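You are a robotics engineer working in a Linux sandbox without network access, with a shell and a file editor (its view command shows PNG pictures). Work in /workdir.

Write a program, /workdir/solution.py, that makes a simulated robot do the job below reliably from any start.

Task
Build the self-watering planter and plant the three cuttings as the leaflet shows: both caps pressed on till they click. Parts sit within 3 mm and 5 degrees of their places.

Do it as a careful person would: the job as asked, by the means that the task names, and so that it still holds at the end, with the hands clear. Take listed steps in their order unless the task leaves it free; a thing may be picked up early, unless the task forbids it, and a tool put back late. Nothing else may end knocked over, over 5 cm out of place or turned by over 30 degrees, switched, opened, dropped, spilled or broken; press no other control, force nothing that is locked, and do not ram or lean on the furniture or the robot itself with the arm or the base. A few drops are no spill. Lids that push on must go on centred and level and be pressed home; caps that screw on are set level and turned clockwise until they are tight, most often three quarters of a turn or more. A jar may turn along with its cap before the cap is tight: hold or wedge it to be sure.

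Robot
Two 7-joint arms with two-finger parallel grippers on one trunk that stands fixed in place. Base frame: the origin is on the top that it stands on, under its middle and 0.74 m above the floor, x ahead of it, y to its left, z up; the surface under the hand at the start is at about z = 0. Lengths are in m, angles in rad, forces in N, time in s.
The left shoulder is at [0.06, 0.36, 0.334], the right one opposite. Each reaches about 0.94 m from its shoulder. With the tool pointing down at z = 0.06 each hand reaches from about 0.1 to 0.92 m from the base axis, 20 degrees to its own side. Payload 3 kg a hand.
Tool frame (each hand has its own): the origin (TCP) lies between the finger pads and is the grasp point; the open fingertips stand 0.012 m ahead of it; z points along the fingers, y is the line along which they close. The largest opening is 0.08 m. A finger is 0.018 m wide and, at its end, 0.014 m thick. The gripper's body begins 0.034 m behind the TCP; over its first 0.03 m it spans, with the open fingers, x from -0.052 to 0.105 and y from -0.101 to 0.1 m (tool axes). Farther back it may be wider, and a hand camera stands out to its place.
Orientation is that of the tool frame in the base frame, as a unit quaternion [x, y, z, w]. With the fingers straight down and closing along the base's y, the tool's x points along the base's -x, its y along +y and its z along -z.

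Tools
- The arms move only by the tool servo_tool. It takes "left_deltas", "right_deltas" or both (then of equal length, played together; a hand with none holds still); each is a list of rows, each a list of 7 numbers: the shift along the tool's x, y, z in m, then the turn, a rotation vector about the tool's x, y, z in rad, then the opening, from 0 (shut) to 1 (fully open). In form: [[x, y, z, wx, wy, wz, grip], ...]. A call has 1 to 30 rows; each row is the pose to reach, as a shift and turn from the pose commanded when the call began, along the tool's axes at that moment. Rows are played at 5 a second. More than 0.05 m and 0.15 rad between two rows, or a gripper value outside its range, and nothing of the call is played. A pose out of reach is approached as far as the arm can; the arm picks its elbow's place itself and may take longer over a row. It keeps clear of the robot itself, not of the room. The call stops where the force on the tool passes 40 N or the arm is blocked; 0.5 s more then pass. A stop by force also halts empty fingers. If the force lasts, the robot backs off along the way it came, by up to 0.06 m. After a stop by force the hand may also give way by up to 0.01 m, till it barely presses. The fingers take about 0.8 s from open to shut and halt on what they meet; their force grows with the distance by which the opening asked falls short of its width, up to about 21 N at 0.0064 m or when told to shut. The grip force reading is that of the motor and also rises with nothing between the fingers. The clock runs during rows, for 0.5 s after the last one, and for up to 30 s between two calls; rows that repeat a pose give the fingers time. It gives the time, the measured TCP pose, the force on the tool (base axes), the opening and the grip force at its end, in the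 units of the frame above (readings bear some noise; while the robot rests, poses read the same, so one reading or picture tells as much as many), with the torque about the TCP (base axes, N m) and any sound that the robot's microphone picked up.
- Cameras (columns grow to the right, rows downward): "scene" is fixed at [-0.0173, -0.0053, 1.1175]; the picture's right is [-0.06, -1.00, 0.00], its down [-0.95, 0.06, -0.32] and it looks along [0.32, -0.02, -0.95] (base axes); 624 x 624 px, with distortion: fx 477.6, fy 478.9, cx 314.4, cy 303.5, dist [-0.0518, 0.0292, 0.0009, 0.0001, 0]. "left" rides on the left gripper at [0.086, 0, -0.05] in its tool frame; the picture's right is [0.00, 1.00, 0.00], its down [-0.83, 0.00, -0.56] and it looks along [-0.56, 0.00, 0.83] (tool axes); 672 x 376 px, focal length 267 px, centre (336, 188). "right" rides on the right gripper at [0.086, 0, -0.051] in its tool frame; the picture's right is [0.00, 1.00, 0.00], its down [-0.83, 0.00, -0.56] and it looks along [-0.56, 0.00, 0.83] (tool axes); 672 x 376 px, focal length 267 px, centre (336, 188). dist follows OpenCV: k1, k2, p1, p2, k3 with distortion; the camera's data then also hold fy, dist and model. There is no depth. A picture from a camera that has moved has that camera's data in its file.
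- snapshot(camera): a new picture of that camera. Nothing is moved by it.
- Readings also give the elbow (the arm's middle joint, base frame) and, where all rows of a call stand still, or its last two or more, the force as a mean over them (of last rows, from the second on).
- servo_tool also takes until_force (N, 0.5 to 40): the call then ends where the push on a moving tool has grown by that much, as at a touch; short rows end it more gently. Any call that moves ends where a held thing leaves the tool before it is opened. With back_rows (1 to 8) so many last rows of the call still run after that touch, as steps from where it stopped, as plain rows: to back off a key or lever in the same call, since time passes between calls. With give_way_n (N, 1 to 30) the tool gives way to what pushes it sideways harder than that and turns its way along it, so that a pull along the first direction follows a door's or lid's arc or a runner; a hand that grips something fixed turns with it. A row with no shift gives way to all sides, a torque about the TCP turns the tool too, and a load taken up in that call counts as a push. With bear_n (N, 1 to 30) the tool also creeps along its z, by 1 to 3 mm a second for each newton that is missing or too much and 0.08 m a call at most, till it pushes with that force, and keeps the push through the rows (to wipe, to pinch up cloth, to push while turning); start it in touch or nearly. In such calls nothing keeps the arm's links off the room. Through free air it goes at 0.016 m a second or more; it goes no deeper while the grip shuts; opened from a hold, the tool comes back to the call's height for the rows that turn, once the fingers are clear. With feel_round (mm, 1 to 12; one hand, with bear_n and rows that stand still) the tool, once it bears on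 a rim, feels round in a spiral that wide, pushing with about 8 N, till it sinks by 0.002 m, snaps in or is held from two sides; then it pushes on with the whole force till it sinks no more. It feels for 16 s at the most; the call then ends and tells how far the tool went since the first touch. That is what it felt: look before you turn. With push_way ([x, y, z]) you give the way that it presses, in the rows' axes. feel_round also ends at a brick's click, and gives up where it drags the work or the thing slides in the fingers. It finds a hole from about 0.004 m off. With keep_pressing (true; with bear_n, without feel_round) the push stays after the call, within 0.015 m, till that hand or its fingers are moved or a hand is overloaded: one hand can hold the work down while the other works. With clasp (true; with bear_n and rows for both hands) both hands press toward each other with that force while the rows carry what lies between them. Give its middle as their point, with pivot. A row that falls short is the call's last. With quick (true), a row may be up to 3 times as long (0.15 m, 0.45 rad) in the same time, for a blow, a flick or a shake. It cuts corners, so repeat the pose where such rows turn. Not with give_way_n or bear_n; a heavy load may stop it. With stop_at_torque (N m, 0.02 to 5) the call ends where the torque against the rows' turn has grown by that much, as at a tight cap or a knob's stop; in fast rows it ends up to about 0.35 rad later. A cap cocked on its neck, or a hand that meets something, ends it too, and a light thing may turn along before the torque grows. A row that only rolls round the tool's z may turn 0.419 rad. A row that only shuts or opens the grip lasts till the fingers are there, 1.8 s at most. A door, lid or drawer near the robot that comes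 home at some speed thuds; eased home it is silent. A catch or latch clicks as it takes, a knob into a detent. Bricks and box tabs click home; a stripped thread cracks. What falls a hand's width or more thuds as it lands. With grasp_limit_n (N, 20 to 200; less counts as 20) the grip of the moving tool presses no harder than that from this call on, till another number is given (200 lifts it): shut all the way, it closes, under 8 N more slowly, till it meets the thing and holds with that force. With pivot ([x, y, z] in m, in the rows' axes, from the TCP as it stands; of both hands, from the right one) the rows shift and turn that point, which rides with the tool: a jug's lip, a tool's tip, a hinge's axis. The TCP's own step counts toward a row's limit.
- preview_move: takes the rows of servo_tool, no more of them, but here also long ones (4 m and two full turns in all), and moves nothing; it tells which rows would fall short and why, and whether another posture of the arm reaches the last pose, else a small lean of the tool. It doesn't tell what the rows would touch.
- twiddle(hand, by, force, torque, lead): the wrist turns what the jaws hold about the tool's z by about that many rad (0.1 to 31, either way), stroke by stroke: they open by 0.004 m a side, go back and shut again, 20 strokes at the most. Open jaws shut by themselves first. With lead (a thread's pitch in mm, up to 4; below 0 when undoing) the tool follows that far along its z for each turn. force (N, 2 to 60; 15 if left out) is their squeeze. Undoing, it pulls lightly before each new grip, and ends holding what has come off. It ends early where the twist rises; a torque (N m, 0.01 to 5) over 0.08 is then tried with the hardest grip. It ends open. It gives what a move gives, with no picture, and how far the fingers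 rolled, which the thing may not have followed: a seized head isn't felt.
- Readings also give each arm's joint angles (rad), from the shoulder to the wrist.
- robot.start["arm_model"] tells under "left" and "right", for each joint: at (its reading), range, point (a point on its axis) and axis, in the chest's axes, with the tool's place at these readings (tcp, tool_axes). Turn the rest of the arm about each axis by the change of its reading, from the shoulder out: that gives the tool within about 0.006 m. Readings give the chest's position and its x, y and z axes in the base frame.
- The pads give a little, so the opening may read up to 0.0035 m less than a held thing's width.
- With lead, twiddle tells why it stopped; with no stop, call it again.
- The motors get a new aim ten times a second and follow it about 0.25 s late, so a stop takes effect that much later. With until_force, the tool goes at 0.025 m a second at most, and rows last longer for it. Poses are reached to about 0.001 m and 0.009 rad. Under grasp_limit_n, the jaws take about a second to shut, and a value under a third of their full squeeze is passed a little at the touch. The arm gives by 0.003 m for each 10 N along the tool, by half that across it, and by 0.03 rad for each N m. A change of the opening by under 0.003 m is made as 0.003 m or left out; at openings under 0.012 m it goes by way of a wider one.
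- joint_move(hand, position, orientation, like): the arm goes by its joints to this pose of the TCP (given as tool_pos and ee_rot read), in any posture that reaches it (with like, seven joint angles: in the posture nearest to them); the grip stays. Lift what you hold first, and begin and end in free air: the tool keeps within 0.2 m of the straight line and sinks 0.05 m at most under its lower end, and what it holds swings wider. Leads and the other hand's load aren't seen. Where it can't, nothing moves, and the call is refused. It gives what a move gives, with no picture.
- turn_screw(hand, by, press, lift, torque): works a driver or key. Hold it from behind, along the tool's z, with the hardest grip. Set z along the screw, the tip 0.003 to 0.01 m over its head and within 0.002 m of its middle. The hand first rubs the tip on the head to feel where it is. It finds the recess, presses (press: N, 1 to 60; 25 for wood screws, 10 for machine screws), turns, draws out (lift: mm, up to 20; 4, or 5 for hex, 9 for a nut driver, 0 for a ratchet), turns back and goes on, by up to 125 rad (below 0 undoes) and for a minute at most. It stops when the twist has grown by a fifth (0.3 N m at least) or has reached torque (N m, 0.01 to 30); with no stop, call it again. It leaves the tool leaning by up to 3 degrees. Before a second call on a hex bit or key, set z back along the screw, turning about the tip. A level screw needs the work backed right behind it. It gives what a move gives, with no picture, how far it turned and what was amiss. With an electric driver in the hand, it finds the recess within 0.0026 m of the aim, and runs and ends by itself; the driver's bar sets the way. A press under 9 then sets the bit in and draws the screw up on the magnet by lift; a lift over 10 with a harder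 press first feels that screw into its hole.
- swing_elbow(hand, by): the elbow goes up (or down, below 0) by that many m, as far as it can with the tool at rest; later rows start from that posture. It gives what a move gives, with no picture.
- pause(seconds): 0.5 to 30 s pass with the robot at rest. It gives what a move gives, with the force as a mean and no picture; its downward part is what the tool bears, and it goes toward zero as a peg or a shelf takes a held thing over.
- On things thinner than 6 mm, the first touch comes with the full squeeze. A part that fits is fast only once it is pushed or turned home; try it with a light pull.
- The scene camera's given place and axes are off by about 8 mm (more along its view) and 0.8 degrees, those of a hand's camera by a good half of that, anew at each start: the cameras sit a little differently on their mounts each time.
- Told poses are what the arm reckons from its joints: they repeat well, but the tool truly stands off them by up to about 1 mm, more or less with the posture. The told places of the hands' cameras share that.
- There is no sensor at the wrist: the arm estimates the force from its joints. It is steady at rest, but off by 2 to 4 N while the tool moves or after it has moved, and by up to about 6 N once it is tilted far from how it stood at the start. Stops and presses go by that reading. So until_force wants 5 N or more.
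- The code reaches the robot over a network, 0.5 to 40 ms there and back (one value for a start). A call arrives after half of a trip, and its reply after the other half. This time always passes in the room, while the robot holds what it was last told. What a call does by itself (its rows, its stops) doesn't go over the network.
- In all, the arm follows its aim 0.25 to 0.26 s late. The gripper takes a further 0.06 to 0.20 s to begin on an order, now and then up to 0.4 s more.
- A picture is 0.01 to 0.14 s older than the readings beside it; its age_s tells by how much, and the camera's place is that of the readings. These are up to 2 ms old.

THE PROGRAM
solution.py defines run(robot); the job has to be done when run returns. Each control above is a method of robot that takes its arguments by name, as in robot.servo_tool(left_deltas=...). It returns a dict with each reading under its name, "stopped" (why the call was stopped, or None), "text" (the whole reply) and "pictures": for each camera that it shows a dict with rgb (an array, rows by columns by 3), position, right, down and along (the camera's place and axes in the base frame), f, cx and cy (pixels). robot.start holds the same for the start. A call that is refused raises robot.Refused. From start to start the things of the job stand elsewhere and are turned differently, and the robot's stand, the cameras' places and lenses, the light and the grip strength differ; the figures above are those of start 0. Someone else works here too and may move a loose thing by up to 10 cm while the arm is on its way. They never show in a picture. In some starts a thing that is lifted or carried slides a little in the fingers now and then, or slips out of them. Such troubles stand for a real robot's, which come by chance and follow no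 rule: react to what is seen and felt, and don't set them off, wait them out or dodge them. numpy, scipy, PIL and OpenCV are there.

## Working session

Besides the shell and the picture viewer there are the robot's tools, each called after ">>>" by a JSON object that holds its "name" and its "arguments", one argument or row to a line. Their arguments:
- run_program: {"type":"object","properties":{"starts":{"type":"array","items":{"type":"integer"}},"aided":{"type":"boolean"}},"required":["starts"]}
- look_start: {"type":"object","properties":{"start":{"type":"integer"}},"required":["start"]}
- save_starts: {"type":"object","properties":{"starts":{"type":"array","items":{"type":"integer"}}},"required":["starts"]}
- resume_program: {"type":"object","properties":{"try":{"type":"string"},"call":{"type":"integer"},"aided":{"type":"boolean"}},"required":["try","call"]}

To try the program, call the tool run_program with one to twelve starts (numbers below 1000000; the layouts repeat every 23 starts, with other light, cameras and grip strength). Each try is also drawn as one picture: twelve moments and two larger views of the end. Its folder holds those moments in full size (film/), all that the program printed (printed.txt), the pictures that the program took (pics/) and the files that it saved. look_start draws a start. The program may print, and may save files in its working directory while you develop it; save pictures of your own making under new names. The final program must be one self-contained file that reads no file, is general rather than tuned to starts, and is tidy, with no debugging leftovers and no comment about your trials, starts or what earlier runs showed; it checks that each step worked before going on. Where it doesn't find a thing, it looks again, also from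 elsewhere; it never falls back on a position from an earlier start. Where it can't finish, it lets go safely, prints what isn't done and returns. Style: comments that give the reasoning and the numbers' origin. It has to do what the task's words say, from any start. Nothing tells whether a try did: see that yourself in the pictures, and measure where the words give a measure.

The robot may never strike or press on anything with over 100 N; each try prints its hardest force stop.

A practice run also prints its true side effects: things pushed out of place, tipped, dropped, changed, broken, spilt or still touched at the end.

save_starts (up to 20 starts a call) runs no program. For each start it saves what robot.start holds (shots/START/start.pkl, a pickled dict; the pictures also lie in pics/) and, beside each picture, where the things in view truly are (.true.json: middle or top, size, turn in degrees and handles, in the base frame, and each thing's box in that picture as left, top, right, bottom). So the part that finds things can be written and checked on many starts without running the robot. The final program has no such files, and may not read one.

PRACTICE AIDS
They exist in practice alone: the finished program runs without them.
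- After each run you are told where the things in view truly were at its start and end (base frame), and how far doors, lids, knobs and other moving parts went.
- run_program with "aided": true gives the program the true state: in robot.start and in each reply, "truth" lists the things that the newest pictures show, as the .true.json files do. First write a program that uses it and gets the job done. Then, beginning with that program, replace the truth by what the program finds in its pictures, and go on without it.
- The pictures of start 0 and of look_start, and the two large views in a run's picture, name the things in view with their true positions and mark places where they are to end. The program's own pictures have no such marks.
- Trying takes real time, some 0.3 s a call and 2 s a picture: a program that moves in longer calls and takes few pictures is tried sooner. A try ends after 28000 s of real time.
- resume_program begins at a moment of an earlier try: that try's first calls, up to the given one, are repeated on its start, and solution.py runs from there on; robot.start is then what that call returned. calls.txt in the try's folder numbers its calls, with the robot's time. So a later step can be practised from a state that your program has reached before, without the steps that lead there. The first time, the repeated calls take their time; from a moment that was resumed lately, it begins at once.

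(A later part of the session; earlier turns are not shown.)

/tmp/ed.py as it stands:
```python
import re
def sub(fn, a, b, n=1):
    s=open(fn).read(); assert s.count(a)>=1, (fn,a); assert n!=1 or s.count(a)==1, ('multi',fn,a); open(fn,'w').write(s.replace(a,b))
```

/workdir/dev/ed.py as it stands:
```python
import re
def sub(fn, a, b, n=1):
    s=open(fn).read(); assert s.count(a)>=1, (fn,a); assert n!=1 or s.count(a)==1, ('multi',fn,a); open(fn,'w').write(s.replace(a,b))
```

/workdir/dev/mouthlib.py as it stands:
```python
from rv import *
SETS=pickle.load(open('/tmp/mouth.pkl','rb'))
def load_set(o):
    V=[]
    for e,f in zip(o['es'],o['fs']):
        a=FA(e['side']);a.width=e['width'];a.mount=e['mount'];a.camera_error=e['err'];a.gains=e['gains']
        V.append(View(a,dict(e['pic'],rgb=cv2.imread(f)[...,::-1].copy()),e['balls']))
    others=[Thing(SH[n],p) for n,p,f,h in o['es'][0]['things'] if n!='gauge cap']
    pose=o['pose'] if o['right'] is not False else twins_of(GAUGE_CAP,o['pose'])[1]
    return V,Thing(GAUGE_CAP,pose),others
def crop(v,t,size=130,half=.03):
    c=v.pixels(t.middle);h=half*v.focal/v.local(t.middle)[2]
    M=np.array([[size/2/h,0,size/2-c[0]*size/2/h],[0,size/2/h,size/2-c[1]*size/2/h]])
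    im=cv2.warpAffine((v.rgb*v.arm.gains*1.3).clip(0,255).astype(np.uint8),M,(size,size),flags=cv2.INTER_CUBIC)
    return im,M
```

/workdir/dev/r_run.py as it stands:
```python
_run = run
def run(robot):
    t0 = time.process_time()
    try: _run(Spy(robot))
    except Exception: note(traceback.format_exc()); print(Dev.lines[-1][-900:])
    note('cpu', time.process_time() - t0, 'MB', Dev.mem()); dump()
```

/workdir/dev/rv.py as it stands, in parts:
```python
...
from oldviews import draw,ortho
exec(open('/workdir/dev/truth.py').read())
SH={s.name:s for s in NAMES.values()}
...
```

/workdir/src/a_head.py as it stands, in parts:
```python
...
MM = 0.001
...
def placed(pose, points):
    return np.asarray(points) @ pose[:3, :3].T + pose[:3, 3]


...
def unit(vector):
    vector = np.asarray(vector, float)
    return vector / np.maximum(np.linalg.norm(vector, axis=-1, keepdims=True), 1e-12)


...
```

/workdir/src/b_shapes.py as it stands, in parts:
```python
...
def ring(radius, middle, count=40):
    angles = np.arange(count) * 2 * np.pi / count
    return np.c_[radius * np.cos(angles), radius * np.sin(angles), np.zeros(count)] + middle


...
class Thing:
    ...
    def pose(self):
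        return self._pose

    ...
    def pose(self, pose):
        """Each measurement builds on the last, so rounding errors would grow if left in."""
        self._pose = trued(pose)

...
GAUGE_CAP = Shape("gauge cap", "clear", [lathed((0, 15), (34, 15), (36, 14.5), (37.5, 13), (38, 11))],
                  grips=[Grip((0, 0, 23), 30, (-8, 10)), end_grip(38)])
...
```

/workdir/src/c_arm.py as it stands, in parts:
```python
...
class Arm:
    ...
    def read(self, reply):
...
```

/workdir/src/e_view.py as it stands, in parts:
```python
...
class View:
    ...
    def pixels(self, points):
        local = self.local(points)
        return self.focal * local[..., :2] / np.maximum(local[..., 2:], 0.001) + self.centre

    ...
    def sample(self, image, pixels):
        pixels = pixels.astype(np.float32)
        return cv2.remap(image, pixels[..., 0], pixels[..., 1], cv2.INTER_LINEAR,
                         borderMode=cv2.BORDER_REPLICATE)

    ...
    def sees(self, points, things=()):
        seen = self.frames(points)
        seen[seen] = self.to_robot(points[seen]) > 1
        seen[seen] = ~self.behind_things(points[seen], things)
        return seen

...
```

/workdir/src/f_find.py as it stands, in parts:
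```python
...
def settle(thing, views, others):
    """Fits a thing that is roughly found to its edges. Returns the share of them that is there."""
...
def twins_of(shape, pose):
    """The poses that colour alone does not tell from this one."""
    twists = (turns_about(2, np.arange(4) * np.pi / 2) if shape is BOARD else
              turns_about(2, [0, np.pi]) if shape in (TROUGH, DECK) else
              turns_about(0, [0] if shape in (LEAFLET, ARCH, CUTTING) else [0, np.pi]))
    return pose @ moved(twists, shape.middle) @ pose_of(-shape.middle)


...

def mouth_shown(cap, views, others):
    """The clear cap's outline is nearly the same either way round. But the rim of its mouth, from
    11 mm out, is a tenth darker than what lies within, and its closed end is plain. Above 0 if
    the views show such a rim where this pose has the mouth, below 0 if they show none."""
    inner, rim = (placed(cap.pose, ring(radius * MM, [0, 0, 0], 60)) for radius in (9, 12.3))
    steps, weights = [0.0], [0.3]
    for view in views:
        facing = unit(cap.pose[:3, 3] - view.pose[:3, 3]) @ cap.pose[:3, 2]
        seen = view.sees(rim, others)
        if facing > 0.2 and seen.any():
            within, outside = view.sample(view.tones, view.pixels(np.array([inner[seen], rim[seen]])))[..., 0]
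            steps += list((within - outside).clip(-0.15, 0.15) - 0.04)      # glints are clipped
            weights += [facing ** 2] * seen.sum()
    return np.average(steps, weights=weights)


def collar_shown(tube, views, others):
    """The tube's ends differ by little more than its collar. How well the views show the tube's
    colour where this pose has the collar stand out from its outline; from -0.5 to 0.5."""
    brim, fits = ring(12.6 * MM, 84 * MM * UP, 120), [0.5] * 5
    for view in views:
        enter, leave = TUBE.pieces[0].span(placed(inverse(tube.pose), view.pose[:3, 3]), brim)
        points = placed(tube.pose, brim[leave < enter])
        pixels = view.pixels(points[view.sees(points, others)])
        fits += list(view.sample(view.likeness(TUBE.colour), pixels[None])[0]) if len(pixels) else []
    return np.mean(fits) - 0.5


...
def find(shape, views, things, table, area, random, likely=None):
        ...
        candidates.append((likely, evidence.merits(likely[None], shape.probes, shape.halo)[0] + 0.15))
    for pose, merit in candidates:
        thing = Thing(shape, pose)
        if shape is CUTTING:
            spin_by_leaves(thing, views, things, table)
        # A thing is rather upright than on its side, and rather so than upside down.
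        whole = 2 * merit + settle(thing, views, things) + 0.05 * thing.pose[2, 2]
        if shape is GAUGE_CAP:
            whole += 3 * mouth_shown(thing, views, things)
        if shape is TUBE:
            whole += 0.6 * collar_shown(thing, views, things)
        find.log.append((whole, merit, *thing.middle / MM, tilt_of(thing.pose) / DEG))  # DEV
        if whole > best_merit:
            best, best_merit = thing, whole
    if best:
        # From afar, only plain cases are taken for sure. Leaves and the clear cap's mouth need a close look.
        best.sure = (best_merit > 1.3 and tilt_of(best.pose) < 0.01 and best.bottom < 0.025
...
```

```bash
cd /workdir && cp -r src bak/src_1630 && cat > /tmp/e1.py <<'E'
import sys; sys.path.insert(0,'/workdir/dev')
from ed import sub
F='/workdir/src/f_find.py'
s=open(F).read()
a=s.index('def mouth_shown');b=s.index('def collar_shown')
s=s[:a]+'''def mouth_shown(cap, views, others):
    """The clear cap's outline is nearly the same either way round. But the rim of its mouth, from
    11 mm out, has some 3 % less red to its green than what lies within, whether the light makes it
    brighter or darker; its closed end is plain. Above 0 if the views show such a rim where this
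    pose has the mouth, below 0 if they show none."""
    inner, rim = (placed(cap.pose, ring(radius * MM, [0, 0, 0], 60)) for radius in (6.5, 12.5))
    steps, weights = [0.0], [0.005]
    for view in views:
        facing = unit(cap.pose[:3, 3] - view.pose[:3, 3]) @ cap.pose[:3, 2]
        seen = view.sees(rim, others)
        if facing > 0.12 and seen.any():
            within, outside = view.sample(view.tones, view.pixels(np.array([inner[seen], rim[seen]])))[..., 1]
            steps.append(np.median(within - outside).clip(-0.02, 0.04) - 0.013)
            weights.append(facing ** 2 * seen.mean())
    return np.average(steps, weights=weights)


'''+s[b:]
s=s.replace('whole += 3 * mouth_shown','whole += 10 * mouth_shown')
open(F,'w').write(s)
E
./py /tmp/e1.py && ./build dev/r_run.py && export OMP_NUM_THREADS=1 && cat > /tmp/m4.py <<'E'
import sys; sys.path.insert(0,'/workdir/dev')
from mouthlib import *
rows=[]
for o in SETS:
    V,t,ot=load_set(o);r=[]
    for tw in twins_of(GAUGE_CAP,t.pose):
        c=Thing(GAUGE_CAP,tw);sup=settle(c,V,ot);r.append((sup,10*mouth_shown(c,V,ot)))
    rows.append((sum(r[0])-sum(r[1]),o['run'],o['n'],np.round(r,2).tolist()))
for r in sorted(rows)[:6]: print(r)
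print(np.median([r[0] for r in rows]))
E
time ./py /tmp/m4.py
```

```text
2607 solution.py
(np.float64(0.23514555669198506), (35, 216), 1108, [[0.61, 0.03], [0.64, -0.24]])
(np.float64(0.26905854850344013), (35, 216), 824, [[0.78, 0.03], [0.72, -0.19]])
(np.float64(0.2730377017863397), (35, 216), 1002, [[0.55, 0.04], [0.51, -0.18]])
(np.float64(0.2747183240399669), (22, 16), 157, [[0.63, 0.26], [0.64, -0.03]])
(np.float64(0.2813029232418459), (35, 216), 736, [[0.61, 0.06], [0.6, -0.21]])
(np.float64(0.28595514056509286), (32, 5), 888, [[0.74, 0.02], [0.71, -0.24]])
0.46461344173496966
real	0m36.084s
user	0m35.895s
sys	0m0.283s
```

```bash
cd /workdir && cat src/c_arm.py
```

```text
# ----------------------------------------------------------------------------- the arms

FULL_OPENING = 0.08
FINGERTIP = 0.012           # ahead of the TCP
CAMERA_LEAN = 34.3 * DEG    # at this pitch of the tool its camera looks straight down
ROW_SHIFT, ROW_TURN, ROWS_PER_CALL = 0.048, 0.14, 30    # just inside servo_tool's limits
LONGEST_SWING = 0.9         # of a joint in one joint_move: the tool then strays little from a straight line


def hand_boxes(opening):
    """The hand as boxes in the tool frame (lows, highs): two fingertips, two finger roots, the
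    body, the block on its back, the camera, its stalk and the handle on the wrist."""
    half = opening / 2 / MM
    boxes = np.array([
        [-9, half, -7, 9, half + 14, 12], [-9, -half - 14, -7, 9, -half, 12],
        [-11, half + 8, -34, 11, half + 26, -7], [-11, -half - 26, -34, 11, -half - 8, -7],
        [-20, -101, -112, 20, 101, -34], [-52, -17, -82, -20, 17, -44],
        [73, -16, -83, 108, 16, -47], [20, -6, -98, 76, 6, -68],
        [-80, -80, -158, 0, 0, -110]]) * MM
    return boxes[:, :3], boxes[:, 3:]


def camera_pose(picture):
    """A camera's frame has x to the right, y down and z along its view."""
    return trued(pose_of(picture["position"], np.array([picture["right"], picture["down"], picture["along"]]).T))


class Arm:
    """One arm: a model of its joints, and moves of its tool to poses in the base frame."""

    # Radii of the balls that link_balls sets along the arm: shoulder (2), upper arm (2),
    # elbow (2), forearm (6), wrist (4).
    BALLS = np.array([65, 65, 60, 60, 60, 60, 60, 60, 45, 45, 50, 50, 55, 50, 50, 46]) * MM

    def __init__(self, robot, side):
        self.robot, self.side = robot, side
        model = robot.start["arm_model"][side]
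        chest = pose_of(robot.start["chest position"], np.array(robot.start["chest axes"]).T)
        self.reference = np.array(model["at"])
        self.limits = np.array(model["range"])
        self.points = placed(chest, model["point"])
        self.axes = unit(np.array(model["axis"]) @ chest[:3, :3].T)
        self.crosses = np.cross(np.eye(3)[None], self.axes[:, None, :])
        self.tool = trued(chest @ pose_of(model["tcp"], np.array(model["tool_axes"]).T))
        self.base = np.array([*self.points[0, :2], 0.0])
        self.snapped = False            # a cap has been heard to snap
        self.read(robot.start)
        self.aim = self.pose            # the pose last commanded: rows count from it
        self.opening = FULL_OPENING     # the opening last asked for
        self.mounts = []
        self.note_mount(robot.start["pictures"][side])
        self.camera_error = np.eye(4)   # from the camera's told pose to its true one
        self.gains = np.ones(3, np.float32)     # even out the camera's brightness and colour cast
        self.way = None                 # the Way that the hand is on; None in free air
        self.load = self.grip = self.origin = None      # the held thing, its Grip, the Place it came from
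        self.hold = np.eye(4)           # the held thing's pose in the tool frame

    # -- model

    def forward(self, joints):
        """Tool poses, and the joints' points and axes, for rows of joint angles."""
        joints = np.atleast_2d(joints)
        rotation = np.tile(np.eye(3), (len(joints), 1, 1))
        shift = np.zeros((len(joints), 3))
        points, axes = [], []
        for j, cross in enumerate(self.crosses):
            points.append(rotation @ self.points[j] + shift)
            axes.append(rotation @ self.axes[j])
            angle = (joints[:, j] - self.reference[j])[:, None, None]
            rotation = rotation @ (np.eye(3) + np.sin(angle) * cross
                                   + (1 - np.cos(angle)) * (cross @ cross))
            shift = points[-1] - rotation @ self.points[j]
        poses = np.tile(np.eye(4), (len(joints), 1, 1))
        poses[:, :3, :3], poses[:, :3, 3] = rotation, shift
        return poses @ self.tool, np.stack(points, 1), np.stack(axes, 1)

    def solve(self, poses, seeds, rounds=12):
        """Joint angles near the seeds that reach the poses, by damped least squares, and whether
        they do. The third joint, which swings the elbow out, stays as seeded."""
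        poses = poses.reshape(-1, 4, 4)
        joints = np.array(np.broadcast_to(seeds, (len(poses), 7)), float)
        for _ in range(rounds):
            now, points, axes = self.forward(joints)
            twist = rotation_vector(poses[:, :3, :3] @ now[:, :3, :3].transpose(0, 2, 1))
            error = np.hstack([poses[:, :3, 3] - now[:, :3, 3], 0.3 * twist])
            slope = np.concatenate([np.cross(axes, now[:, None, :3, 3] - points), 0.3 * axes], 2)
            slope[:, 2] = 0
            normal = slope.transpose(0, 2, 1) @ slope + 1e-4 * np.eye(6)
            step = (slope @ np.linalg.solve(normal, error[..., None]))[..., 0]
            joints += step * 0.6 / np.maximum(np.abs(step).max(1, keepdims=True), 0.6)
            joints[:, :6] = joints[:, :6].clip(self.limits[:6, 0], self.limits[:6, 1])
        return joints, np.linalg.norm(error, axis=1) < 0.001

    def posture(self, poses, swing=0.0):
        """Elbow-up joint angles for the poses, the third joint at swing, and whether they reach."""
        poses = poses.reshape(-1, 4, 4)
        wrist = poses[:, :3, 3] - 0.2 * poses[:, :3, 2] - self.base
        sign = np.sign(self.axes[0, 2])     # the two arms count their turns in opposite senses
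        bearing = np.arctan2(wrist[:, 1], wrist[:, 0])
        seeds = np.tile([0, 0, 0, 2.2, 0, 1.3, 0], (len(poses), 1))
        seeds[:, 0], seeds[:, 2] = sign * bearing - swing, swing
        seeds[:, 6] = sign * (bearing - np.arctan2(-poses[:, 0, 1], poses[:, 1, 1]))
        joints, reached = self.solve(poses, seeds, rounds=20)
        middle = self.limits[6].mean()
        joints[:, 6] = middle + wrapped(joints[:, 6] - middle)
        return joints, reached

    def slack(self, joints):
        """How far each joint is from the nearer end of its range."""
        return np.minimum(joints - self.limits[:, 0], self.limits[:, 1] - joints)

    def link_balls(self, joints):
        """Tool poses, and the middles of the balls (see BALLS) that stand for the links."""
        poses, points, axes = self.forward(joints)
        shoulder, upper, elbow, wrist = (points[:, j] for j in (1, 2, 3, 4))
        along = axes[:, 4] * np.sign(np.sum(axes[:, 4] * (wrist - elbow), 1, keepdims=True))
        return poses, np.stack([
            shoulder + 0.07 * axes[:, 1], shoulder - 0.07 * axes[:, 1],
            0.6 * shoulder + 0.4 * upper, 0.3 * shoulder + 0.7 * upper,
            elbow + 0.055 * axes[:, 3], elbow - 0.055 * axes[:, 3],
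            wrist - 0.31 * along, wrist - 0.22 * along,
            wrist - 0.11 * along + 0.07 * axes[:, 5], wrist - 0.11 * along - 0.07 * axes[:, 5],
            wrist + 0.075 * axes[:, 5], wrist - 0.075 * axes[:, 5],
            wrist, *[poses[:, :3, 3] - back * poses[:, :3, 2] for back in (0.247, 0.197, 0.152)],
        ], 1)

    # -- moves

    def read(self, reply):
        rotation = Rotation.from_quat(reply[f"{self.side}_ee_rot"]).as_matrix()
        self.pose = pose_of(reply[f"{self.side}_tool_pos"], rotation)
        self.joints = np.array(reply[f"{self.side}_joint angles"])
        self.force = np.array(reply[f"{self.side}_force"])
        self.width = reply[f"{self.side}_gripper_width"]
        self.snapped |= bool(re.search(r"heard:.*(snap|click)", reply["text"]))
        self.reply = reply

    def note_mount(self, picture):
        """The camera's told pose in the tool frame, as a mean that evens out the readings' noise."""
        self.mounts.append(inverse(self.pose) @ camera_pose(picture))
        self.mount = trued(np.mean(self.mounts[:12], 0))

    def rows(self, poses):
        back = inverse(self.aim)
        steps = [back @ pose for pose in poses]
        grip = self.opening / FULL_OPENING
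        return {f"{self.side}_deltas": [
            [*s[:3, 3].tolist(), *rotation_vector(s[:3, :3]).tolist(), grip] for s in steps]}

    def play(self, poses, **options):
        """One call of servo_tool. Returns why it ended early, or None."""
        self.read(self.robot.servo_tool(**self.rows(poses), **options))
        stopped = self.reply["stopped"]
        if not stopped and "out of reach" in self.reply["text"]:
            stopped = "out of reach"
        strayed = np.linalg.norm(self.pose[:3, 3] - poses[-1][:3, 3]) > 0.004
        self.aim = self.pose if stopped or strayed or "bear_n" in options else poses[-1]
        if stopped and "left the tool" in stopped:
            raise Slip(self)
        return stopped

    def heed(self, stopped):
        """On a way that should be free, any early end is trouble."""
        if stopped:
            raise Slip(self) if "left the tool" in stopped else Blocked(f"the {self.side} hand was stopped: {stopped}")

    def move(self, *poses, pace=1.0):
        """Through the poses, at this share of the top speed, easing in and out so that what is
        held does not turn in the pads."""
        knots = [self.aim, *poses]
        lengths = [max(*np.divide(gap_between(a, b), (ROW_SHIFT, ROW_TURN)), 1e-9) for a, b in zip(knots, knots[1:])]
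        marks = np.r_[0, np.cumsum(lengths)] / pace
        # Long ways are cut into equal calls, each with half-speed first and last rows, and one
        # more in which the arm comes to rest.
        calls = int(np.ceil(marks[-1] / (ROWS_PER_CALL - 2)))
        for call in range(calls):
            steps = np.r_[0.5, np.ones(int(np.ceil(marks[-1] / calls)) - 1), 0.5, 0]
            shares = (call + np.cumsum(steps) / steps.sum()) / calls
            places = np.interp(shares * marks[-1], marks, np.arange(len(knots)))
            whole = np.minimum(places.astype(int), len(knots) - 2)
            self.heed(self.play([between(knots[k], knots[k + 1], place - k) for k, place in zip(whole, places)]))

    def creep(self, shift, stride, force):
        """Along the shift, stride a row, till the tool is pushed back with force. True if it was."""
        count = int(np.ceil(np.linalg.norm(shift) / stride))
        poses = [moved(self.aim, shift * k / count) for k in range(1, count + 1)]
        for first in range(0, count, ROWS_PER_CALL):
            stopped = self.play(poses[first:first + ROWS_PER_CALL], until_force=force)
            if stopped:
                self.heed(stopped == "out of reach" and stopped)
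                return True
        return False

    def lower(self, by, stride, force):
        return self.creep(-by * UP, stride, force)

    def swing(self, like):
        """To this posture in a straight line of the joints, so that the elbow goes the planned way
        too. Where such a move is refused, rows take the tool along the same way."""
        poses = self.forward(np.linspace(self.joints, like, 12))[0]
        try:
            self.read(self.robot.joint_move(
                hand=self.side, position=poses[-1, :3, 3].tolist(), like=like.tolist(),
                orientation=Rotation.from_matrix(poses[-1, :3, :3]).as_quat().tolist()))
        except self.robot.Refused:
            self.move(*poses[1:], pace=0.7)
        else:
            self.aim = self.pose
            if np.abs(self.joints - like).max() > 0.08: note('  posture', self.side, (self.joints - like) / DEG, like)  # DEV
            self.heed(self.reply["stopped"])

    def follow(self, postures):
        """Through the postures. If something is in the way, the arm goes back the way it came."""
        for start, end in zip([self.joints, *postures], postures):
            swings = np.linspace(start, end, int(np.abs(end - start).max() / LONGEST_SWING) + 2)
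            for before, like in zip(swings, swings[1:]):
                try:
                    self.swing(like)
                except Blocked:
                    self.swing(before)
                    raise

    def set_opening(self, opening, **options):
        """The fingers take up to 0.6 s to begin and 0.8 s for their whole way: 7 rows."""
        self.opening = float(np.clip(opening, 0, FULL_OPENING))
        self.play([self.aim] * 7, **options)
```

```bash
cd /workdir && grep "PLAN\|TROUBLE\|STOP\|fed\|felt\|sits\|TRUE\|centre" runs/035_start219/log.txt | cut -c1-220 | tail -60; ls runs/035_start219; cat runs/035_start219/printed.txt | head -30
```

```text
[872s #543] STOP servo_tool stopped in row 3 (left hand): it sank and bears again, or is held from two sides; the commanded pose is now the measured one
[872s #543]   felt [ 2.1 -0.9 -0.2] [ 0.5 -0.6  3.9]
[878s #547]   sits gauge tube 0.93 92 0.641518 [ 0.8 -0.7 -0.2] 0.45 err None
[878s #547]   TRUE None 0.70
[880s #548] PLAN gauge float left [ 235.8 -390.    57.5] g 0 p21y13 p21y-95 1.36 True
[926s #575]   fed True [ 0.5 -1.   0.1] [0.8 0.9 2.9]
[933s #579]   sits gauge float 0.78 18 0.8817303 [ 0.4 -1.2  0.2] 0.05 err None
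[933s #579]   TRUE None 1.14
[935s #580] PLAN gauge cap right [188.7 125.1  15. ] g 0 p-22y59 p-22y102 5.50 [419.8 259.4  15. ]
[1005s #609]   fed True [ 0.4  0.8 -0.3] [ 4.   0.9 -1.4]
[1011s #613]   TRUE None None
[1012s #614] PLAN gauge cap left [413.6 276.9  15. ] g 0 p48y102 p-43y169 1.28 True
[1069s #651]   fed True [ 0.4 -0.   1.2] [-1.5  0.2  3.3]
[1075s #655]   sits gauge cap 0.91 160 0.36365783 [1.  0.7 0.7] 0.26 err None
[1075s #655]   TRUE None 1.23
[1098s #666] PLAN cane arch right [ 415.3 -281.6   92.5] g 0 p0y90 p0y91 0.06 True
[1135s #692]   fed True [ 0.1  0.2 19.3] [ 2.4  1.6 -1.5]
[1154s #693]   felt [-0.5 -1.3 -0.8] [2.8 2.1 6.7]
[1160s #697]   sits cane arch 0.92 247 0.63996327 [-0.2 -1.1  0.1] 2.86 err None
[1160s #697]   TRUE None 4.35
[1160s #697]   centre 4.35
[1171s #702]   refed [0.3 0.5 0.8] [ 3.3 -0.9 -0.8]
[1177s #706]   sits cane arch 0.89 321 0.6922728 [ 0.1  0.1 -0.6] 0.55 err None
[1177s #706]   TRUE None 0.73
[1178s #707] PLAN cane arch right [ 415.5 -407.    92.5] g 0 p2y90 p2y91 0.05 True
[1213s #731]   fed True [ 0.7 -0.1 -0.3] [ 1.3  0.5 -0.8]
[1218s #735]   sits cane arch 0.92 313 0.7368021 [-0.2 -0.1 -1. ] 0.18 err None
[1218s #735]   TRUE None 0.31
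[1220s #736] PLAN cutting right [ 442.7 -114.5   60. ] g 0 p-10y25 p-10y-3 1.22 True
[1262s #763]   fed True [ 0.  -0.4  0.2] [ 1.2  2.4 -0.4]
[1268s #767]   sits cutting 0.96 203 0.72393316 [-0.2 -0.1 -0.6] 0.24 err None
[1268s #767]   TRUE None 0.32
[1270s #768] PLAN cutting right [ 515.4 -379.4   60. ] g 0 p-1y149 p-1y-176 0.24 True
[1320s #800]   fed True [ 0.7  0.1 -0.1] [ 2.7 -0.6 -1.3]
[1326s #804]   sits cutting 0.98 165 0.73615205 [ 0.7  0.4 -0.3] 0.05 err None
[1326s #804]   TRUE None 0.77
[1327s #805] PLAN cutting right [ 311.6 -491.5   60. ] g 0 p38y34 p38y172 0.46 True
[1368s #831]   fed True [ 0.9 -0.5 -0.2] [0.2 0.6 0.9]
[1374s #835]   sits cutting 0.95 87 0.8118711 [ 1.  -0.4  0.1] 0.53 err None
[1374s #835]   TRUE None 1.25
[1374s #835]   centre 1.25
[1384s #840]   refed [ 0.   0.1 -0.2] [2.2 1.9 1.7]
[1390s #844]   sits cutting 0.95 85 0.8091483 [-0.5  1.3  0.1] 0.32 err None
[1390s #844]   TRUE None 1.63
[1390s #844]   centre 1.63
[1400s #849]   refed [-0.4 -0.2  0.2] [ 2.   2.1 -0.5]
[1407s #853]   sits cutting 0.95 88 0.7792374 [-0.5 -0.3  0.3] 0.44 err None
[1407s #853]   TRUE None 0.55
[1435s #873]   sits deck 0.91 730 0.55662507 [ 0.  -0.1  0. ] 0.36 err None
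[1435s #873]   sits filler cap 0.93 164 0.7978085 [-0.3  0.1 -0.1] 0.36 err None
[1435s #873]   sits pot 0.95 271 0.6337399 [0.4 0.5 0.2] 0.45 err None
[1435s #873]   sits pot 0.94 303 0.6853513 [-0.3  0.2  0.3] 0.43 err None
[1435s #873]   sits pot 0.93 288 0.64777005 [0.  0.5 0.3] 0.41 err None
[1435s #873]   sits gauge tube 0.85 55 0.39088717 [ 0.4 -0.2  0.6] 0.31 err None
[1435s #873]   sits gauge cap 0.75 240 0.43719456 [ 0.2  0.3 -0.2] 0.07 err None
[1435s #873]   sits cane arch 0.83 809 0.7687583 [ 0.1  0.5 -0.3] 0.34 err None
[1435s #873]   sits cane arch 0.89 929 0.838364 [-1.3  1.2 -0.4] 2.71 err None
[1435s #873]   sits cutting 0.96 232 0.5900639 [-1.  -0.3 -0.3] 0.28 err None
[1435s #873]   sits cutting 0.91 316 0.74767166 [ 1.   0.3 -0.4] 0.27 err None
[1435s #873]   sits cutting 0.92 339 0.74554634 [-0.8 -0.9 -0.3] 0.90 err None
calls.txt
dev.pkl
film
film.png
log.txt
pics
printed.txt
solution.py
The planter is built and planted.
```

```bash
cd /workdir && grep -n -i "trough\|deck" runs/035_start219/log.txt | cut -c1-200 | head -30; sed -n '/PLAN deck/,/PLAN filler/p' runs/035_start219/log.txt | cut -c1-200 | head -60
```

```text
54:[82s #78] find deck [543. 412.  18.] True 2.14/0.57@543,412,18/0 1.64/0.57@543,412,18/0 None
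151:[332s #237]   measure trough 0.85 241 0.8442245 [-1.7  1.   0.4] err None
155:[335s #239]   measure trough 0.79 57 0.8379436 [-0.1 -0.1  0.2] err None
176:[389s #270]   measure trough 0.98 112 0.84629697 [ 0.1 -0.9 -0.1] err None
180:[392s #272]   measure trough 0.95 93 0.85902715 [ 0.1  0.2 -0.2] err None
218:[552s #340]   measure trough 0.69 138 0.8668941 [-0.5  0.5  0. ] err None
222:[555s #342]   measure trough 0.00 0 0.8414586 [0. 0. 0.] err None
226:[568s #350] PLAN deck left [543.3 412.4  18. ] g 0 p1y-18 p1y-180 0.08 True
228:[580s #353]   measure trough 0.77 198 0.7938348 [-0.1  0.3 -0.1] err None
232:[588s #359]   measure deck 0.93 439 0.7287252 [-0.2 -0.4 -0.3] err None
233:[588s #359]   measure deck 0.93 439 0.72870857 [ 0.  -0.  -0.3] err None
234:[590s #361]   measure deck 0.84 375 0.50314116 [-0.3  0.1 -0.3] err None
235:[590s #361]   measure deck 0.89 814 0.61977494 [ 0.1 -0.  -0.4] err None
236:[594s #364]   measure deck 0.85 1050 0.5815658 [-0.1  0.  -0.3] err None
244:[609s #374]   measure trough 0.00 0 0.767927 [0. 0. 0.] err None
248:[611s #376]   measure trough 0.00 0 0.7113546 [0. 0. 0.] err None
250:[622s #383]   sits deck 0.91 328 0.25812906 [ 0.1  0.6 -0.7] 0.80 err None
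265:[655s #406]   measure deck 0.88 125 0.34089127 [ 0.2 -0.1 -0.5] err None
267:[657s #408]   measure deck 0.87 117 0.38171506 [-0.1  0.  -0.3] err None
290:[714s #445]   measure deck 0.96 142 0.19678022 [ 0.7  0.1 -0.4] err None
292:[716s #447]   measure deck 0.99 135 0.2434169 [ 0.  -0.  -0.3] err None
308:[759s #476]   measure deck 0.95 120 0.33772835 [-0.6 -0.1 -0.5] err None
310:[761s #478]   measure deck 0.88 117 0.3272956 [ 0.   0.1 -0.6] err None
325:[805s #507]   measure deck 0.75 110 0.1389604 [-0.2 -0.  -0.5] err None
327:[807s #509]   measure deck 0.81 99 0.17430863 [-0.1 -0.1 -0.4] err None
344:[859s #538]   measure deck 0.98 142 0.2946059 [-0.1 -0.3 -0.5] err None
346:[860s #540]   measure deck 0.99 148 0.33536386 [-0.1  0.  -0.4] err None
429:[1130s #688]   measure deck 1.00 85 0.64551675 [ 1.2 -0.4 -0. ] err None
431:[1132s #690]   measure deck 0.98 84 0.63475686 [ 0.  -0.   0.1] err None
451:[1204s #726]   measure deck 1.00 125 0.65260756 [-0.1 -0.1  0.2] err None
[568s #350] PLAN deck left [543.3 412.4  18. ] g 0 p1y-18 p1y-180 0.08 True
[578s #351]   arrived 1 [ 0.2 -0.2  0.4] 0.31
[580s #353]   measure trough 0.77 198 0.7938348 [-0.1  0.3 -0.1] err None
[584s #355]   posture left [ 15.9   0.2 -15.8  -0.2  -0.2   0.4   0.4] [ 0.5 -0.  -0.   2.5 -0.   0.7 -1.3]
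[586s #356]   posture left [ 9.5 -0.2 -9.5  0.2 -0.7 -0.2  0.6] [-0.2 -0.   0.   2.3 -0.   0.9 -0.4]
[587s #357]   arrived 2 [ 0.5 -0.1 -0.1] 0.34
[588s #359]   measure deck 0.93 439 0.7287252 [-0.2 -0.4 -0.3] err None
[588s #359]   measure deck 0.93 439 0.72870857 [ 0.  -0.  -0.3] err None
[590s #361]   measure deck 0.84 375 0.50314116 [-0.3  0.1 -0.3] err None
[590s #361]   measure deck 0.89 814 0.61977494 [ 0.1 -0.  -0.4] err None
[594s #364]   measure deck 0.85 1050 0.5815658 [-0.1  0.  -0.3] err None
[596s #365]   width 8.00
[598s #367]   hold 0.50 0.90 254 [-0.  -0.   0.7] [ 0.  -0.5 -0.4] err None
[607s #371]   posture left [-13.4   0.1  13.3   0.1  -0.5  -0.3   0.3] [ 1.   0.   0.   2.6 -0.   0.5 -2.1]
[607s #371]   arrived 2 [-0.3 -0.3 -0.5] 0.20
[609s #374]   hold 0.50 0.79 253 [-0.1 -0.  -0. ] [ 0.1 -0.1 -0. ] err None
[609s #374]   hold 3.00 0.79 254 [-0.1 -0.  -0. ] [ 0.1 -0.1 -0. ] err None
[609s #374]   hold 7.00 0.79 253 [-0.1 -0.  -0.1] [ 0.1 -0.1  0. ] err None
[609s #374]   measure trough 0.00 0 0.767927 [0. 0. 0.] err None
[611s #376]   hold 0.50 0.78 253 [-0. -0. -0.] [ 0. -0.  0.] err None
[611s #376]   hold 3.00 0.79 253 [ 0.  0. -0.] [-0.  0.  0.] err None
[611s #376]   hold 7.00 0.78 252 [ 0.2  0.  -0.1] [-0.   0.1  0.1] err None
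[611s #376]   measure trough 0.00 0 0.7113546 [0. 0. 0.] err None
[616s #379]   fed True [ 0.1  0.1 -0.4] [0.5 0.6 1.5]
[622s #383]   sits deck 0.91 328 0.25812906 [ 0.1  0.6 -0.7] 0.80 err None
[622s #383]   TRUE None 0.68
[623s #384] PLAN filler cap left [200.6 421.   10. ] g 0 p48y20 p48y-170 1.31 True
```

```bash
cd /workdir && sed -n '/PLAN gauge tube/,/PLAN gauge float/p' runs/035_start216/log.txt | cut -c1-200 | head -120
```

```text
[783s #496] PLAN gauge tube right [  96.8 -495.4   47.5] g 1 p48y-80 p48y31 2.98 True
[822s #504]   arrived 4 [-0.1  0.1 -0.3] 0.14
[824s #506]   measure gauge tube 0.88 94 0.7574138 [-1.   0.2  0. ] err None
[824s #506]   measure gauge tube 0.88 94 0.75723225 [-0.  0.  0.] err None
[825s #508]   measure gauge tube 0.94 105 0.76995414 [-0.1 -0.2  0.1] err None
[825s #508]   measure gauge tube 0.90 200 0.76166135 [0.  0.  0.2] err None
[829s #511]   measure gauge tube 0.93 340 0.7577492 [-0.1  0.1  0.3] err None
[831s #512]   width 26.30
[833s #514]   hold 0.50 1.00 96 [-0.6 -0.  -0.9] [-0.  -0.3  0. ] err None
[843s #518]   arrived 2 [0.3 0.3 0.1] 0.32
[846s #521]   hold 0.50 0.67 96 [-0.5  0.1 -0.4] [ 0.2 -0.3  0.2] err None
[846s #521]   hold 3.00 0.91 96 [-2.5  0.   0.8] [-0.  -1.5  0.1] err None
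[846s #521]   hold 7.00 0.91 96 [-2.6  0.   1. ] [-0.1 -1.7  0.2] err None
[846s #521]   measure deck 1.00 47 0.83602524 [ 0.6 -0.4 -0. ] err None
[847s #523]   hold 0.50 0.91 96 [-0. -0.  0.] [ 0.  -0.1  0. ] err None
[847s #523]   measure deck 1.00 42 0.82055384 [-0.5 -0.   0. ] err None
[850s #525]   fed True [-0.4 -0.4 57.2] [-1.9  0.8  2.5]
[867s #526]   felt [ 0.3 -1.6 53.7] [-1.2  4.4  9.4]
[867s #527]   hold 0.50 0.90 97 [ 0.   0.  -0.7] [-0.  -0.2 -0. ] err None
[869s #529]   hold 0.50 0.89 96 [ 0.3  0.  -0.2] [-0.  -0.2 -0.1] err None
[869s #529]   measure deck 1.00 39 0.79632413 [ 0.4 -0.1 -0. ] err None
[870s #531]   hold 0.50 0.88 96 [ 0.3 -0.  -0.2] [-0.1 -0.2 -0. ] err None
[870s #531]   measure deck 1.00 40 0.8111411 [-0.1 -0.   0. ] err None
[873s #533]   fed True [-1.3 -1.5 55.2] [-0.7  0.1  3.5]
[890s #534]   felt [ 1.1  0.6 52.1] [-3.5  1.1  9.3]
[890s #535]   hold 0.50 0.60 97 [ 0.2  0.1 -0.5] [ 0.  -0.3  0. ] err None
[890s #535]   hold 3.00 0.89 94 [ 2.8 -0.1 -2.2] [-0.1  0.4 -0.1] err None
[890s #535]   hold 7.00 0.81 128 [ 3.1 -0.1 -3. ] [-0.7  5.6  0.5] err None
[891s #537]   hold 0.50 0.89 95 [ 0.1  0.  -0. ] [-0.1  0.1 -0.1] err None
[891s #537]   measure deck 0.93 44 0.871625 [-0.2 -0.6  0.1] err None
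[893s #539]   hold 0.50 0.91 94 [ 0.1 -0.  -0. ] [-0.   0.  -0.1] err None
[893s #539]   measure deck 1.00 39 0.8336255 [-0.1 -0.4  0. ] err None
[896s #541]   fed True [-0.5 -0.8 56.1] [-1.   1.1  3.7]
[913s #542]   felt [-2.2 -1.9 52.7] [ 0.7 -0.1 12.3]
[913s #543]   hold 0.50 0.61 95 [-0.  -0.  -0.2] [ 0.  -0.   0.1] err None
[913s #543]   hold 3.00 0.88 94 [ 2.5  0.  -2.6] [-0.  -0.4 -0. ] err None
[913s #543]   hold 7.00 0.93 94 [ 2.8 -0.  -2.8] [-0.2  0.7  0.1] err None
[914s #544] TROUBLE the gauge tube does not go into its place
[920s #547]   arrived 1 [0.4 0.4 0.8] 0.21
[923s #550]   hold 0.50 0.85 94 [ 0.  -0.  -0.1] [-0. -0. -0.] err None
[923s #550]   hold 3.00 0.66 94 [-1.3 -0.2  1.3] [0.  0.4 0.1] err None
[923s #550]   hold 7.00 0.76 95 [-0.6 -0.3  0.7] [ 0.   3.1 -0.2] err None
[924s #552]   hold 0.50 0.88 94 [ 0. -0. -0.] [-0. -0. -0.] err None
[928s #555]   fed True [-0.5  0.7  1. ] [-0.2  0.9  4. ]
[935s #560]   measure gauge tube 0.30 117 0.53164726 [-2.2 -4.4 -0. ] err None
[935s #560]   TRUE None None
[937s #561]   view cost 0.58
[942s #564]   arrived 1 [-0.2 -0.3  0.2] 0.23
[944s #566]   view cost 0.34
[946s #567]   arrived 1 [-0.1  0.  -0.1] 0.25
[947s #569]   view cost 0.27
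[951s #571]   arrived 1 [ 0.  -0.1 -0. ] 0.31
[952s #573]   view cost 0.20
[954s #574]   arrived 1 [-0.1  0.3 -0.1] 0.32
[955s #576]   view cost 1.71
[966s #582]   arrived 1 [-0.5  0.3  0. ] 0.29
[967s #584] inspect deck 5 [246. -99.  71.] 2.01/0.52@246,-99,70/0 1.66/0.34@246,-99,70/0 None
[967s #584]   view cost 0.32
[973s #586]   arrived 1 [0.2 0.2 0.1] 0.09
[974s #588]   view cost 0.14
[976s #589]   arrived 1 [-0.3  0.   0.3] 0.29
[977s #591]   view cost 0.27
[981s #593]   arrived 1 [ 0.3  0.2 -0.2] 0.29
[982s #595]   view cost 0.62
[985s #597]   arrived 2 [ 0.  -0.4 -0.1] 0.25
[986s #599]   view cost 0.71
[993s #603]   posture left [-5.8  0.   5.7  0.1 -0.7 -0.1  0.1] [ 0.4  0.1  0.   2.3  0.1  0.7 -1. ]
[997s #605]   posture left [-4.6  0.2  4.3 -0.1 -1.8  0.2  1.4] [ 0.5  0.2  0.   2.5 -0.1  0.4 -2.7]
[997s #605]   arrived 2 [ 0.5  0.2 -0.3] 0.18
[998s #607] inspect gauge tube 5 [486. 131.  48.] 2.32/0.70@485,131,47/0 2.10/0.59@485,131,47/0 None
[998s #607] PLAN gauge tube left [486.  131.4  47.5] g 0 p-0y178 p-0y-171 0.39 True
[1007s #611]   arrived 1 [-0.5 -0.2 -0.2] 0.15
[1009s #613]   measure gauge tube 0.72 156 0.8221879 [ 0.3  0.2 -0.3] err None
[1009s #613]   measure gauge tube 0.71 156 0.8216162 [ 0.   0.  -0.3] err None
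[1010s #615]   measure gauge tube 0.74 204 0.83594656 [ 0.9  0.2 -0.7] err None
[1010s #615]   measure gauge tube 0.71 360 0.8165465 [ 0.1 -0.1 -0.6] err None
[1014s #618]   measure gauge tube 0.80 502 0.8429187 [-1.1 -0.1 -0.2] err None
[1017s #619]   width 21.50
[1018s #621]   hold 0.50 1.00 84 [-0.2 -0.1 -0.1] [ 0. -1.  0.] err None
[1023s #624]   arrived 1 [ 0.2 -0.4  0. ] 0.29
[1026s #627]   hold 0.50 1.00 84 [ 0.  -0.1  0.1] [-0.1  0.2 -0.1] err None
[1026s #627]   measure deck 0.95 116 0.40385786 [-0.8 -0.7 -0.1] err None
[1027s #629]   hold 0.50 0.99 84 [-0.   0.   0.1] [ 0.   0.1 -0. ] err None
[1027s #629]   measure deck 0.96 114 0.40522423 [-0.1  0.1 -0.2] err None
[1039s #633]   fed True [-0.1 -0.1  0.5] [-0.3 -0.6  0.7]
[1046s #637]   sits gauge tube 0.66 102 0.37916046 [ 0.2  0.5 -2.1] 0.23 err None
[1046s #637]   TRUE None 0.72
[1047s #638] PLAN gauge float right [ 186.1 -489.3   57.5] g 0 p50y-43 p50y40 1.61 True
```

>>> {"name": "save_starts", "arguments": {
  "starts": [219]
}}

```text
shots/219: start.pkl, pics/000_scene.true.json, pics/000_right.true.json, pics/000_left.true.json
```

```bash
cd /workdir && cat src/g_crew.py
```

```text
# ----------------------------------------------------------------------------- moving and looking

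# Large things are looked for first: once on the map, they explain what they hide.
THINGS = [TROUGH, BOARD, DECK, LEAFLET, *[ARCH] * 2, *[POT] * 3, TUBE, FLOAT, FILLER_CAP,
          *[CUTTING] * 3, *[WICK] * 3, GAUGE_CAP]
SAFE_HEIGHT = 0.2       # the hands stay over the tallest part (an arch, 0.18) while one is lost
# Views of the trough from above and from four sides: the camera's place from the trough's middle,
# and the tool's yaw and pitch in degrees. They are for the left hand; the right one mirrors them.
TROUGH_VIEWS = [(0, 0, 0.32, 0, 34), (-0.1, -0.05, 0.3, 0, 8), (0, -0.13, 0.3, 50, 15),
                (0, 0.13, 0.3, -50, 15), (0.09, 0, 0.33, 0, 50)]


def borne_out(support, colour):
    """Whether a thing is there, by the shares of its edges and its colour that are seen. Shadows
    may take half of the edges away, and glare much of the colour."""
    return support > 0.25 and colour > 0.12 and support + 0.5 * colour > 0.55


class Crew:
    """The two arms at work: they travel, look, and keep the planner's map up to date."""

    def __init__(self, robot):
        self.robot = robot
        self.arms = [Arm(robot, "left"), Arm(robot, "right")]
        self.planner = Planner(self.arms)
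        self.random = self.planner.random
        self.planner.things = self.things = [Thing(shape, pose_of(-UP)) for shape in THINGS]
        self.trough = self.things[0]
        for thing in self.things:
            thing.lost, thing.sure = True, False

    def others(self, thing=None):
        """The things, besides this one, that rest in known places."""
        return [other for other in self.things if not (other is thing or other.held or other.lost)]

    def travel(self, arm, joints, pose=None):
        """Through free air to this posture, in which the tool has this pose."""
        route = RouteSearch(self.planner, arm, joints).best()
        if route is None:
            Dev.noway(self, arm, joints)  # DEV
            raise NoWay(f"the {arm.side} arm finds no free way")
        arm.follow(route)
        if pose is not None: note('  arrived', len(route), (arm.pose - pose)[:3, 3] / MM, gap_between(arm.pose, pose)[1] / DEG)  # DEV
        if pose is not None:
            arm.move(pose)

    def stand_aside(self, arm, joints):
        if np.abs(arm.joints - joints).max() > 0.15:
            self.travel(arm, joints)

    def rise(self, arm, height):
        """Brings the TCP up to this height, as straight as the room allows."""
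        pose = moved(arm.aim, (height - arm.aim[2, 3]) * UP)
        joints, reached = arm.solve(pose, arm.joints)
        if height > arm.aim[2, 3] + 0.01 and reached[0] and (arm.slack(joints) > LEAST_SLACK).all():
            aside = self.planner.other(arm).joints
            if self.planner.spare(arm, joints, arm.width, self.planner.room(), aside).min() > 0:
                with suppress(Trouble):
                    self.travel(arm, joints[0], pose)

    # -- taking pictures

    def look(self, arm):
        """A new view. Things that it shows to be gone from their places are marked as lost. The
        small parts in the planter go where that goes."""
        picture = self.robot.snapshot(camera=arm.side)["pictures"][arm.side]
        arm.note_mount(picture)
        other = self.planner.other(arm)
        balls = np.vstack([self.planner.fixed, np.c_[arm.link_balls(arm.joints)[1][0], Arm.BALLS][:8],
                           np.c_[other.link_balls(other.joints)[1][0], Arm.BALLS]])
        view = View(arm, picture, balls, arm.load)
        for thing in self.others():
            thing.lost = thing.sure and (thing.shape.large or not thing.fitted) and view.misses(thing)
            if thing.lost: note('  MISSED', thing.shape.name, thing.middle / MM, Dev.err(thing))  # DEV
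        return view

    def look_from(self, arms, cameras, costs=0.0):
        """The view from the best of these poses that one of the arms gets to, in a list; an empty
        one if none does. The poses have the camera's position and the tool's axes."""
        room, plans = self.planner.room(), []
        for arm in arms:
            tools = cameras @ pose_of(-arm.mount[:3, 3])
            aside = self.planner.rest(self.planner.other(arm), tools[:1, :3, 3])
            more, joints = self.planner.path_costs(arm, [tools], 0.0, arm.width + 0.01, room, aside)
            if any(thing.lost for thing in self.things):
                more += UNFIT * (hand_to_table(moved(tools, -SAFE_HEIGHT * UP), arm.width) < 0)
            # Short ways are better, and so is a way for which the other arm need not move.
            more += (costs + 0.15 * np.abs(joints - arm.joints).max(1)
                     + min(np.abs(self.planner.other(arm).joints - aside).max(), 1.5))
            plans += [(more[k], arm, aside, joints[k], tools[k]) for k in np.argsort(more)[:2] if more[k] < UNFIT]
        for _, arm, aside, joints, pose in sorted(plans, key=lambda plan: plan[0]):
            note('  view cost', _)  # DEV
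            try:
                self.stand_aside(self.planner.other(arm), aside)
                self.travel(arm, joints, pose)
                return [self.look(arm)]
            except Trouble:
                note('  view failed', __import__('sys').exc_info()[1])  # DEV
                self.planner.tried.append((arm, pose))
        note('  no view', cameras[0, :3, 3] / MM)  # DEV
        return []

    def look_at(self, target, offset, thing=None):
        """A view of the target, where the thing is, from about this far off it (see look_from)."""
        count = 500
        strays = self.random.normal(size=(count, 3)) * np.linspace(0, 0.4, count)[:, None]
        sights = strays * np.linalg.norm(offset) - offset
        # The fingers fill the picture's foot, so the target is kept toward its head.
        yaws, nods = self.random.uniform([-np.pi, -0.4], [np.pi, 0.15], (count, 2)).T
        ahead, aside, up = (unit(sights)[:, None] @ turns_about(2, yaws)[:, :3, :3])[:, 0].T
        pitches = CAMERA_LEAN - np.arctan2(ahead, -up) + nods
        lines = target - np.linspace(0.15, 1, 18)[:, None] * sights[:, None]
        hidden = self.planner.load_gaps(lines, self.planner.room([thing])) < 0.01
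        costs = 10 * np.sum(strays ** 2, 1) + (aside / 0.5) ** 4 + 0.5 * pitches ** 2 + 5 * hidden
        cameras = moved(turns_about(2, yaws) @ turns_about(1, pitches + np.pi), target - sights)
        return self.look_from(self.arms, cameras, costs)

    def look_round(self, target, radius, height, count, thing=None):
        """Views of the target from so many places on a circle over it."""
        offsets = placed(turn(z=self.random.uniform(0, 2 * np.pi)), ring(radius, height * UP, count))
        return [view for offset in offsets for view in self.look_at(target, offset, thing)]

    def sweep(self):
        """Views of the whole table, each time from other places. One takes in about 0.4 x 0.7 m."""
        xs, ys = (np.linspace(low + 0.1, high - 0.1, count) for (low, high), count in zip(self.planner.table.T, (3, 5)))
        return [view for k, y in enumerate(ys) for x in xs[::1 - 2 * (k % 2)]
                for view in self.look_round(np.array([x, y, 0.02]), 0.1, 0.33, 1)]

    # -- the map

    def survey(self):
        """Photographs the table, calibrates the cameras and looks for all things."""
        def rows(arm, ys):
            """The near row looks back to the robot's feet, the far one out to the table's edge."""
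            poses = [tool_pose([x, y * np.sign(arm.base[1]), 0.45], 0, pitch * DEG) for k, y in enumerate(ys)
                     for x, pitch in ((0.47, 20), (0.33, 45))[::1 - 2 * (k % 2)]]
            return [view for pose in poses for view in self.look_from([arm], pose[None])]

        Dev.tag = 'survey'  # DEV
        for arm in self.arms:
            self.rise(arm, 0.4)
        views = []
        for arm in self.arms:
            own = rows(arm, (0.38, 0.12))
            set_gains(arm, own)
            views += own
        # Walls may stand close behind the table, and 0.15 m from its ends.
        self.planner.table = table_edges(views)
        self.planner.fence = self.planner.table + [[-0.35, -0.15], [0.025, 0.15]]
        for arm in self.arms[::-1]:
            outer = abs(self.planner.table[int(arm.base[1] > 0), 1]) - 0.08
            views += rows(arm, [min(outer, 0.64)] * bool(outer > 0.48))
        self.planner.table = table_edges(views)
        note('table', self.planner.table.ravel() / MM)  # DEV

        # Turned end for end, three of the trough's four rings would still fit: 0.76 of its edges.
        for least in (0.85, 0.8, 0.6):
            evidence = Evidence(views, TROUGH.colour, [], self.planner.table, self.planner.table, 0.07)
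            for self.trough.pose, _ in list(search(TROUGH, evidence, self.random))[:1]:
                Dev.tag = 'calib'  # DEV
                close = [view for arm in self.arms for side in np.sign(arm.base[1:2])
                         for x, y, z, yaw, pitch in TROUGH_VIEWS for view in self.look_from([arm], tool_pose(
                             self.trough.pose[:3, 3] + [x, side * y, z], side * yaw * DEG, pitch * DEG)[None])]
                support = calibrate(self.trough, close)
                note('calib', support, [a.camera_error[:3, 3] / MM for a in self.arms], self.trough.pose[:3, 3] / MM)  # DEV
                if support > least:
                    self.trough.lost, self.trough.sure, self.trough.fitted = False, True, True
                    return self.find_lost(views + close, self.planner.table)
            views += self.sweep()
        raise DeadEnd("the trough is not to be found")

    def shift(self, thing, pose):
        """Gives a thing its new pose. All that is fitted in the planter goes along with the trough
        or the deck."""
        change = pose @ inverse(thing.pose)
        for other in self.things:
            if other is thing or (other.fitted and thing.fitted and thing.shape.large):
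                other.pose, other.lost, other.sure = change @ other.pose, False, True

    def find_lost(self, views, area):
        for thing in self.things:
            found = thing.lost and find(thing.shape, views, self.others(thing), self.planner.table, area, self.random)
            if found:
                self.shift(thing, found.pose)
                thing.sure, thing.set_here = found.sure, False
            if found is not False and found is not np.False_: note('find', thing.shape.name, found and (found.middle / MM).round(), found and found.sure, Dev.top(), found and Dev.err(thing))  # DEV

    def inspect(self, thing):
        """Measures a thing anew in close views from all sides. If it is not there, it is lost."""
        Dev.tag = 'inspect ' + thing.shape.name  # DEV
        distance = 0.09 + thing.shape.extent
        views = self.look_round(thing.middle, 0.75 * distance, distance, 5, thing)
        for side in (-1, 1) if thing.shape is GAUGE_CAP and abs(thing.pose[2, 2]) < 0.5 else ():     # into its ends
            views += self.look_at(thing.middle, 0.13 * side * thing.pose[:3, 2] + 0.11 * UP, thing)
        area = thing.middle[:2] + np.array([[-1], [1]]) * (thing.shape.extent + 0.03)
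        likely = thing.pose if thing.set_here or thing.fitted else None
        found = find(thing.shape, views, self.others(thing), self.planner.table, area, self.random, likely)
        thing.lost = not found
        if found:
            self.shift(thing, found.pose)
        note('inspect', thing.shape.name, len(views), found and (found.middle / MM).round(), Dev.top(), Dev.err(thing))  # DEV

    def update_map(self):
        """Finds what is lost: round the place where it surely was, or else all over the table.
        Then takes a close look at what has been seen only vaguely."""
        sweeps = 0
        for _ in range(3 * len(self.things)):
            lost = [thing for thing in self.things if thing.lost]
            vague = [thing for thing in self.things if not thing.sure]
            if not lost and not vague:
                return
            if not lost:
                self.inspect(vague[0])
                continue
            for arm in self.arms:
                self.rise(arm, SAFE_HEIGHT + 0.06)
            if lost[0].sure:
                Dev.tag = 'near ' + lost[0].shape.name  # DEV
                lost[0].sure, spot = False, lost[0].middle * [1, 1, 0] + 0.02 * UP
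                area = spot[:2] + np.array([[-1], [1]]) * (lost[0].shape.extent + 0.2)
                self.find_lost(self.look_round(spot, 0.13, 0.3, 4, lost[0]), area)
            elif sweeps < 3:
                Dev.tag = 'sweep'  # DEV
                sweeps += 1
                self.find_lost(self.sweep(), self.planner.table)
            else:
                break
        raise DeadEnd(f"the {(lost + vague)[0].shape.name} is not to be found")

    def measure(self, thing, views, slide):
        """Fits a thing that rests where it is to the views: it may have slid by about slide, and
        turned accordingly. False if they show that it is not there."""
        turn_shows = bool(thing.shape.turns or thing.shape.large or not thing.standing)
        spin = slide / max(thing.shape.extent, 0.02) * turn_shows
        trial, others = Thing(thing.shape, thing.pose), self.others(thing)
        # Its height is known, but the camera's only to about 0.7 mm.
        support, count = align(trial, views, others, [slide, slide, 0.0007, 0, 0, spin], 0.002 + 1.5 * slide)
        colour = colour_shown(trial, views, others)
        note('  measure', thing.shape.name, support, count, colour, (trial.pose - thing.pose)[:3, 3] / MM, 'err', Dev.err(trial))  # DEV
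        if count >= 20 and borne_out(support, colour):
            self.shift(thing, moved(trial.pose, (thing.pose - trial.pose)[2, 3] * UP))
        return count < 20 or borne_out(support, colour)
```

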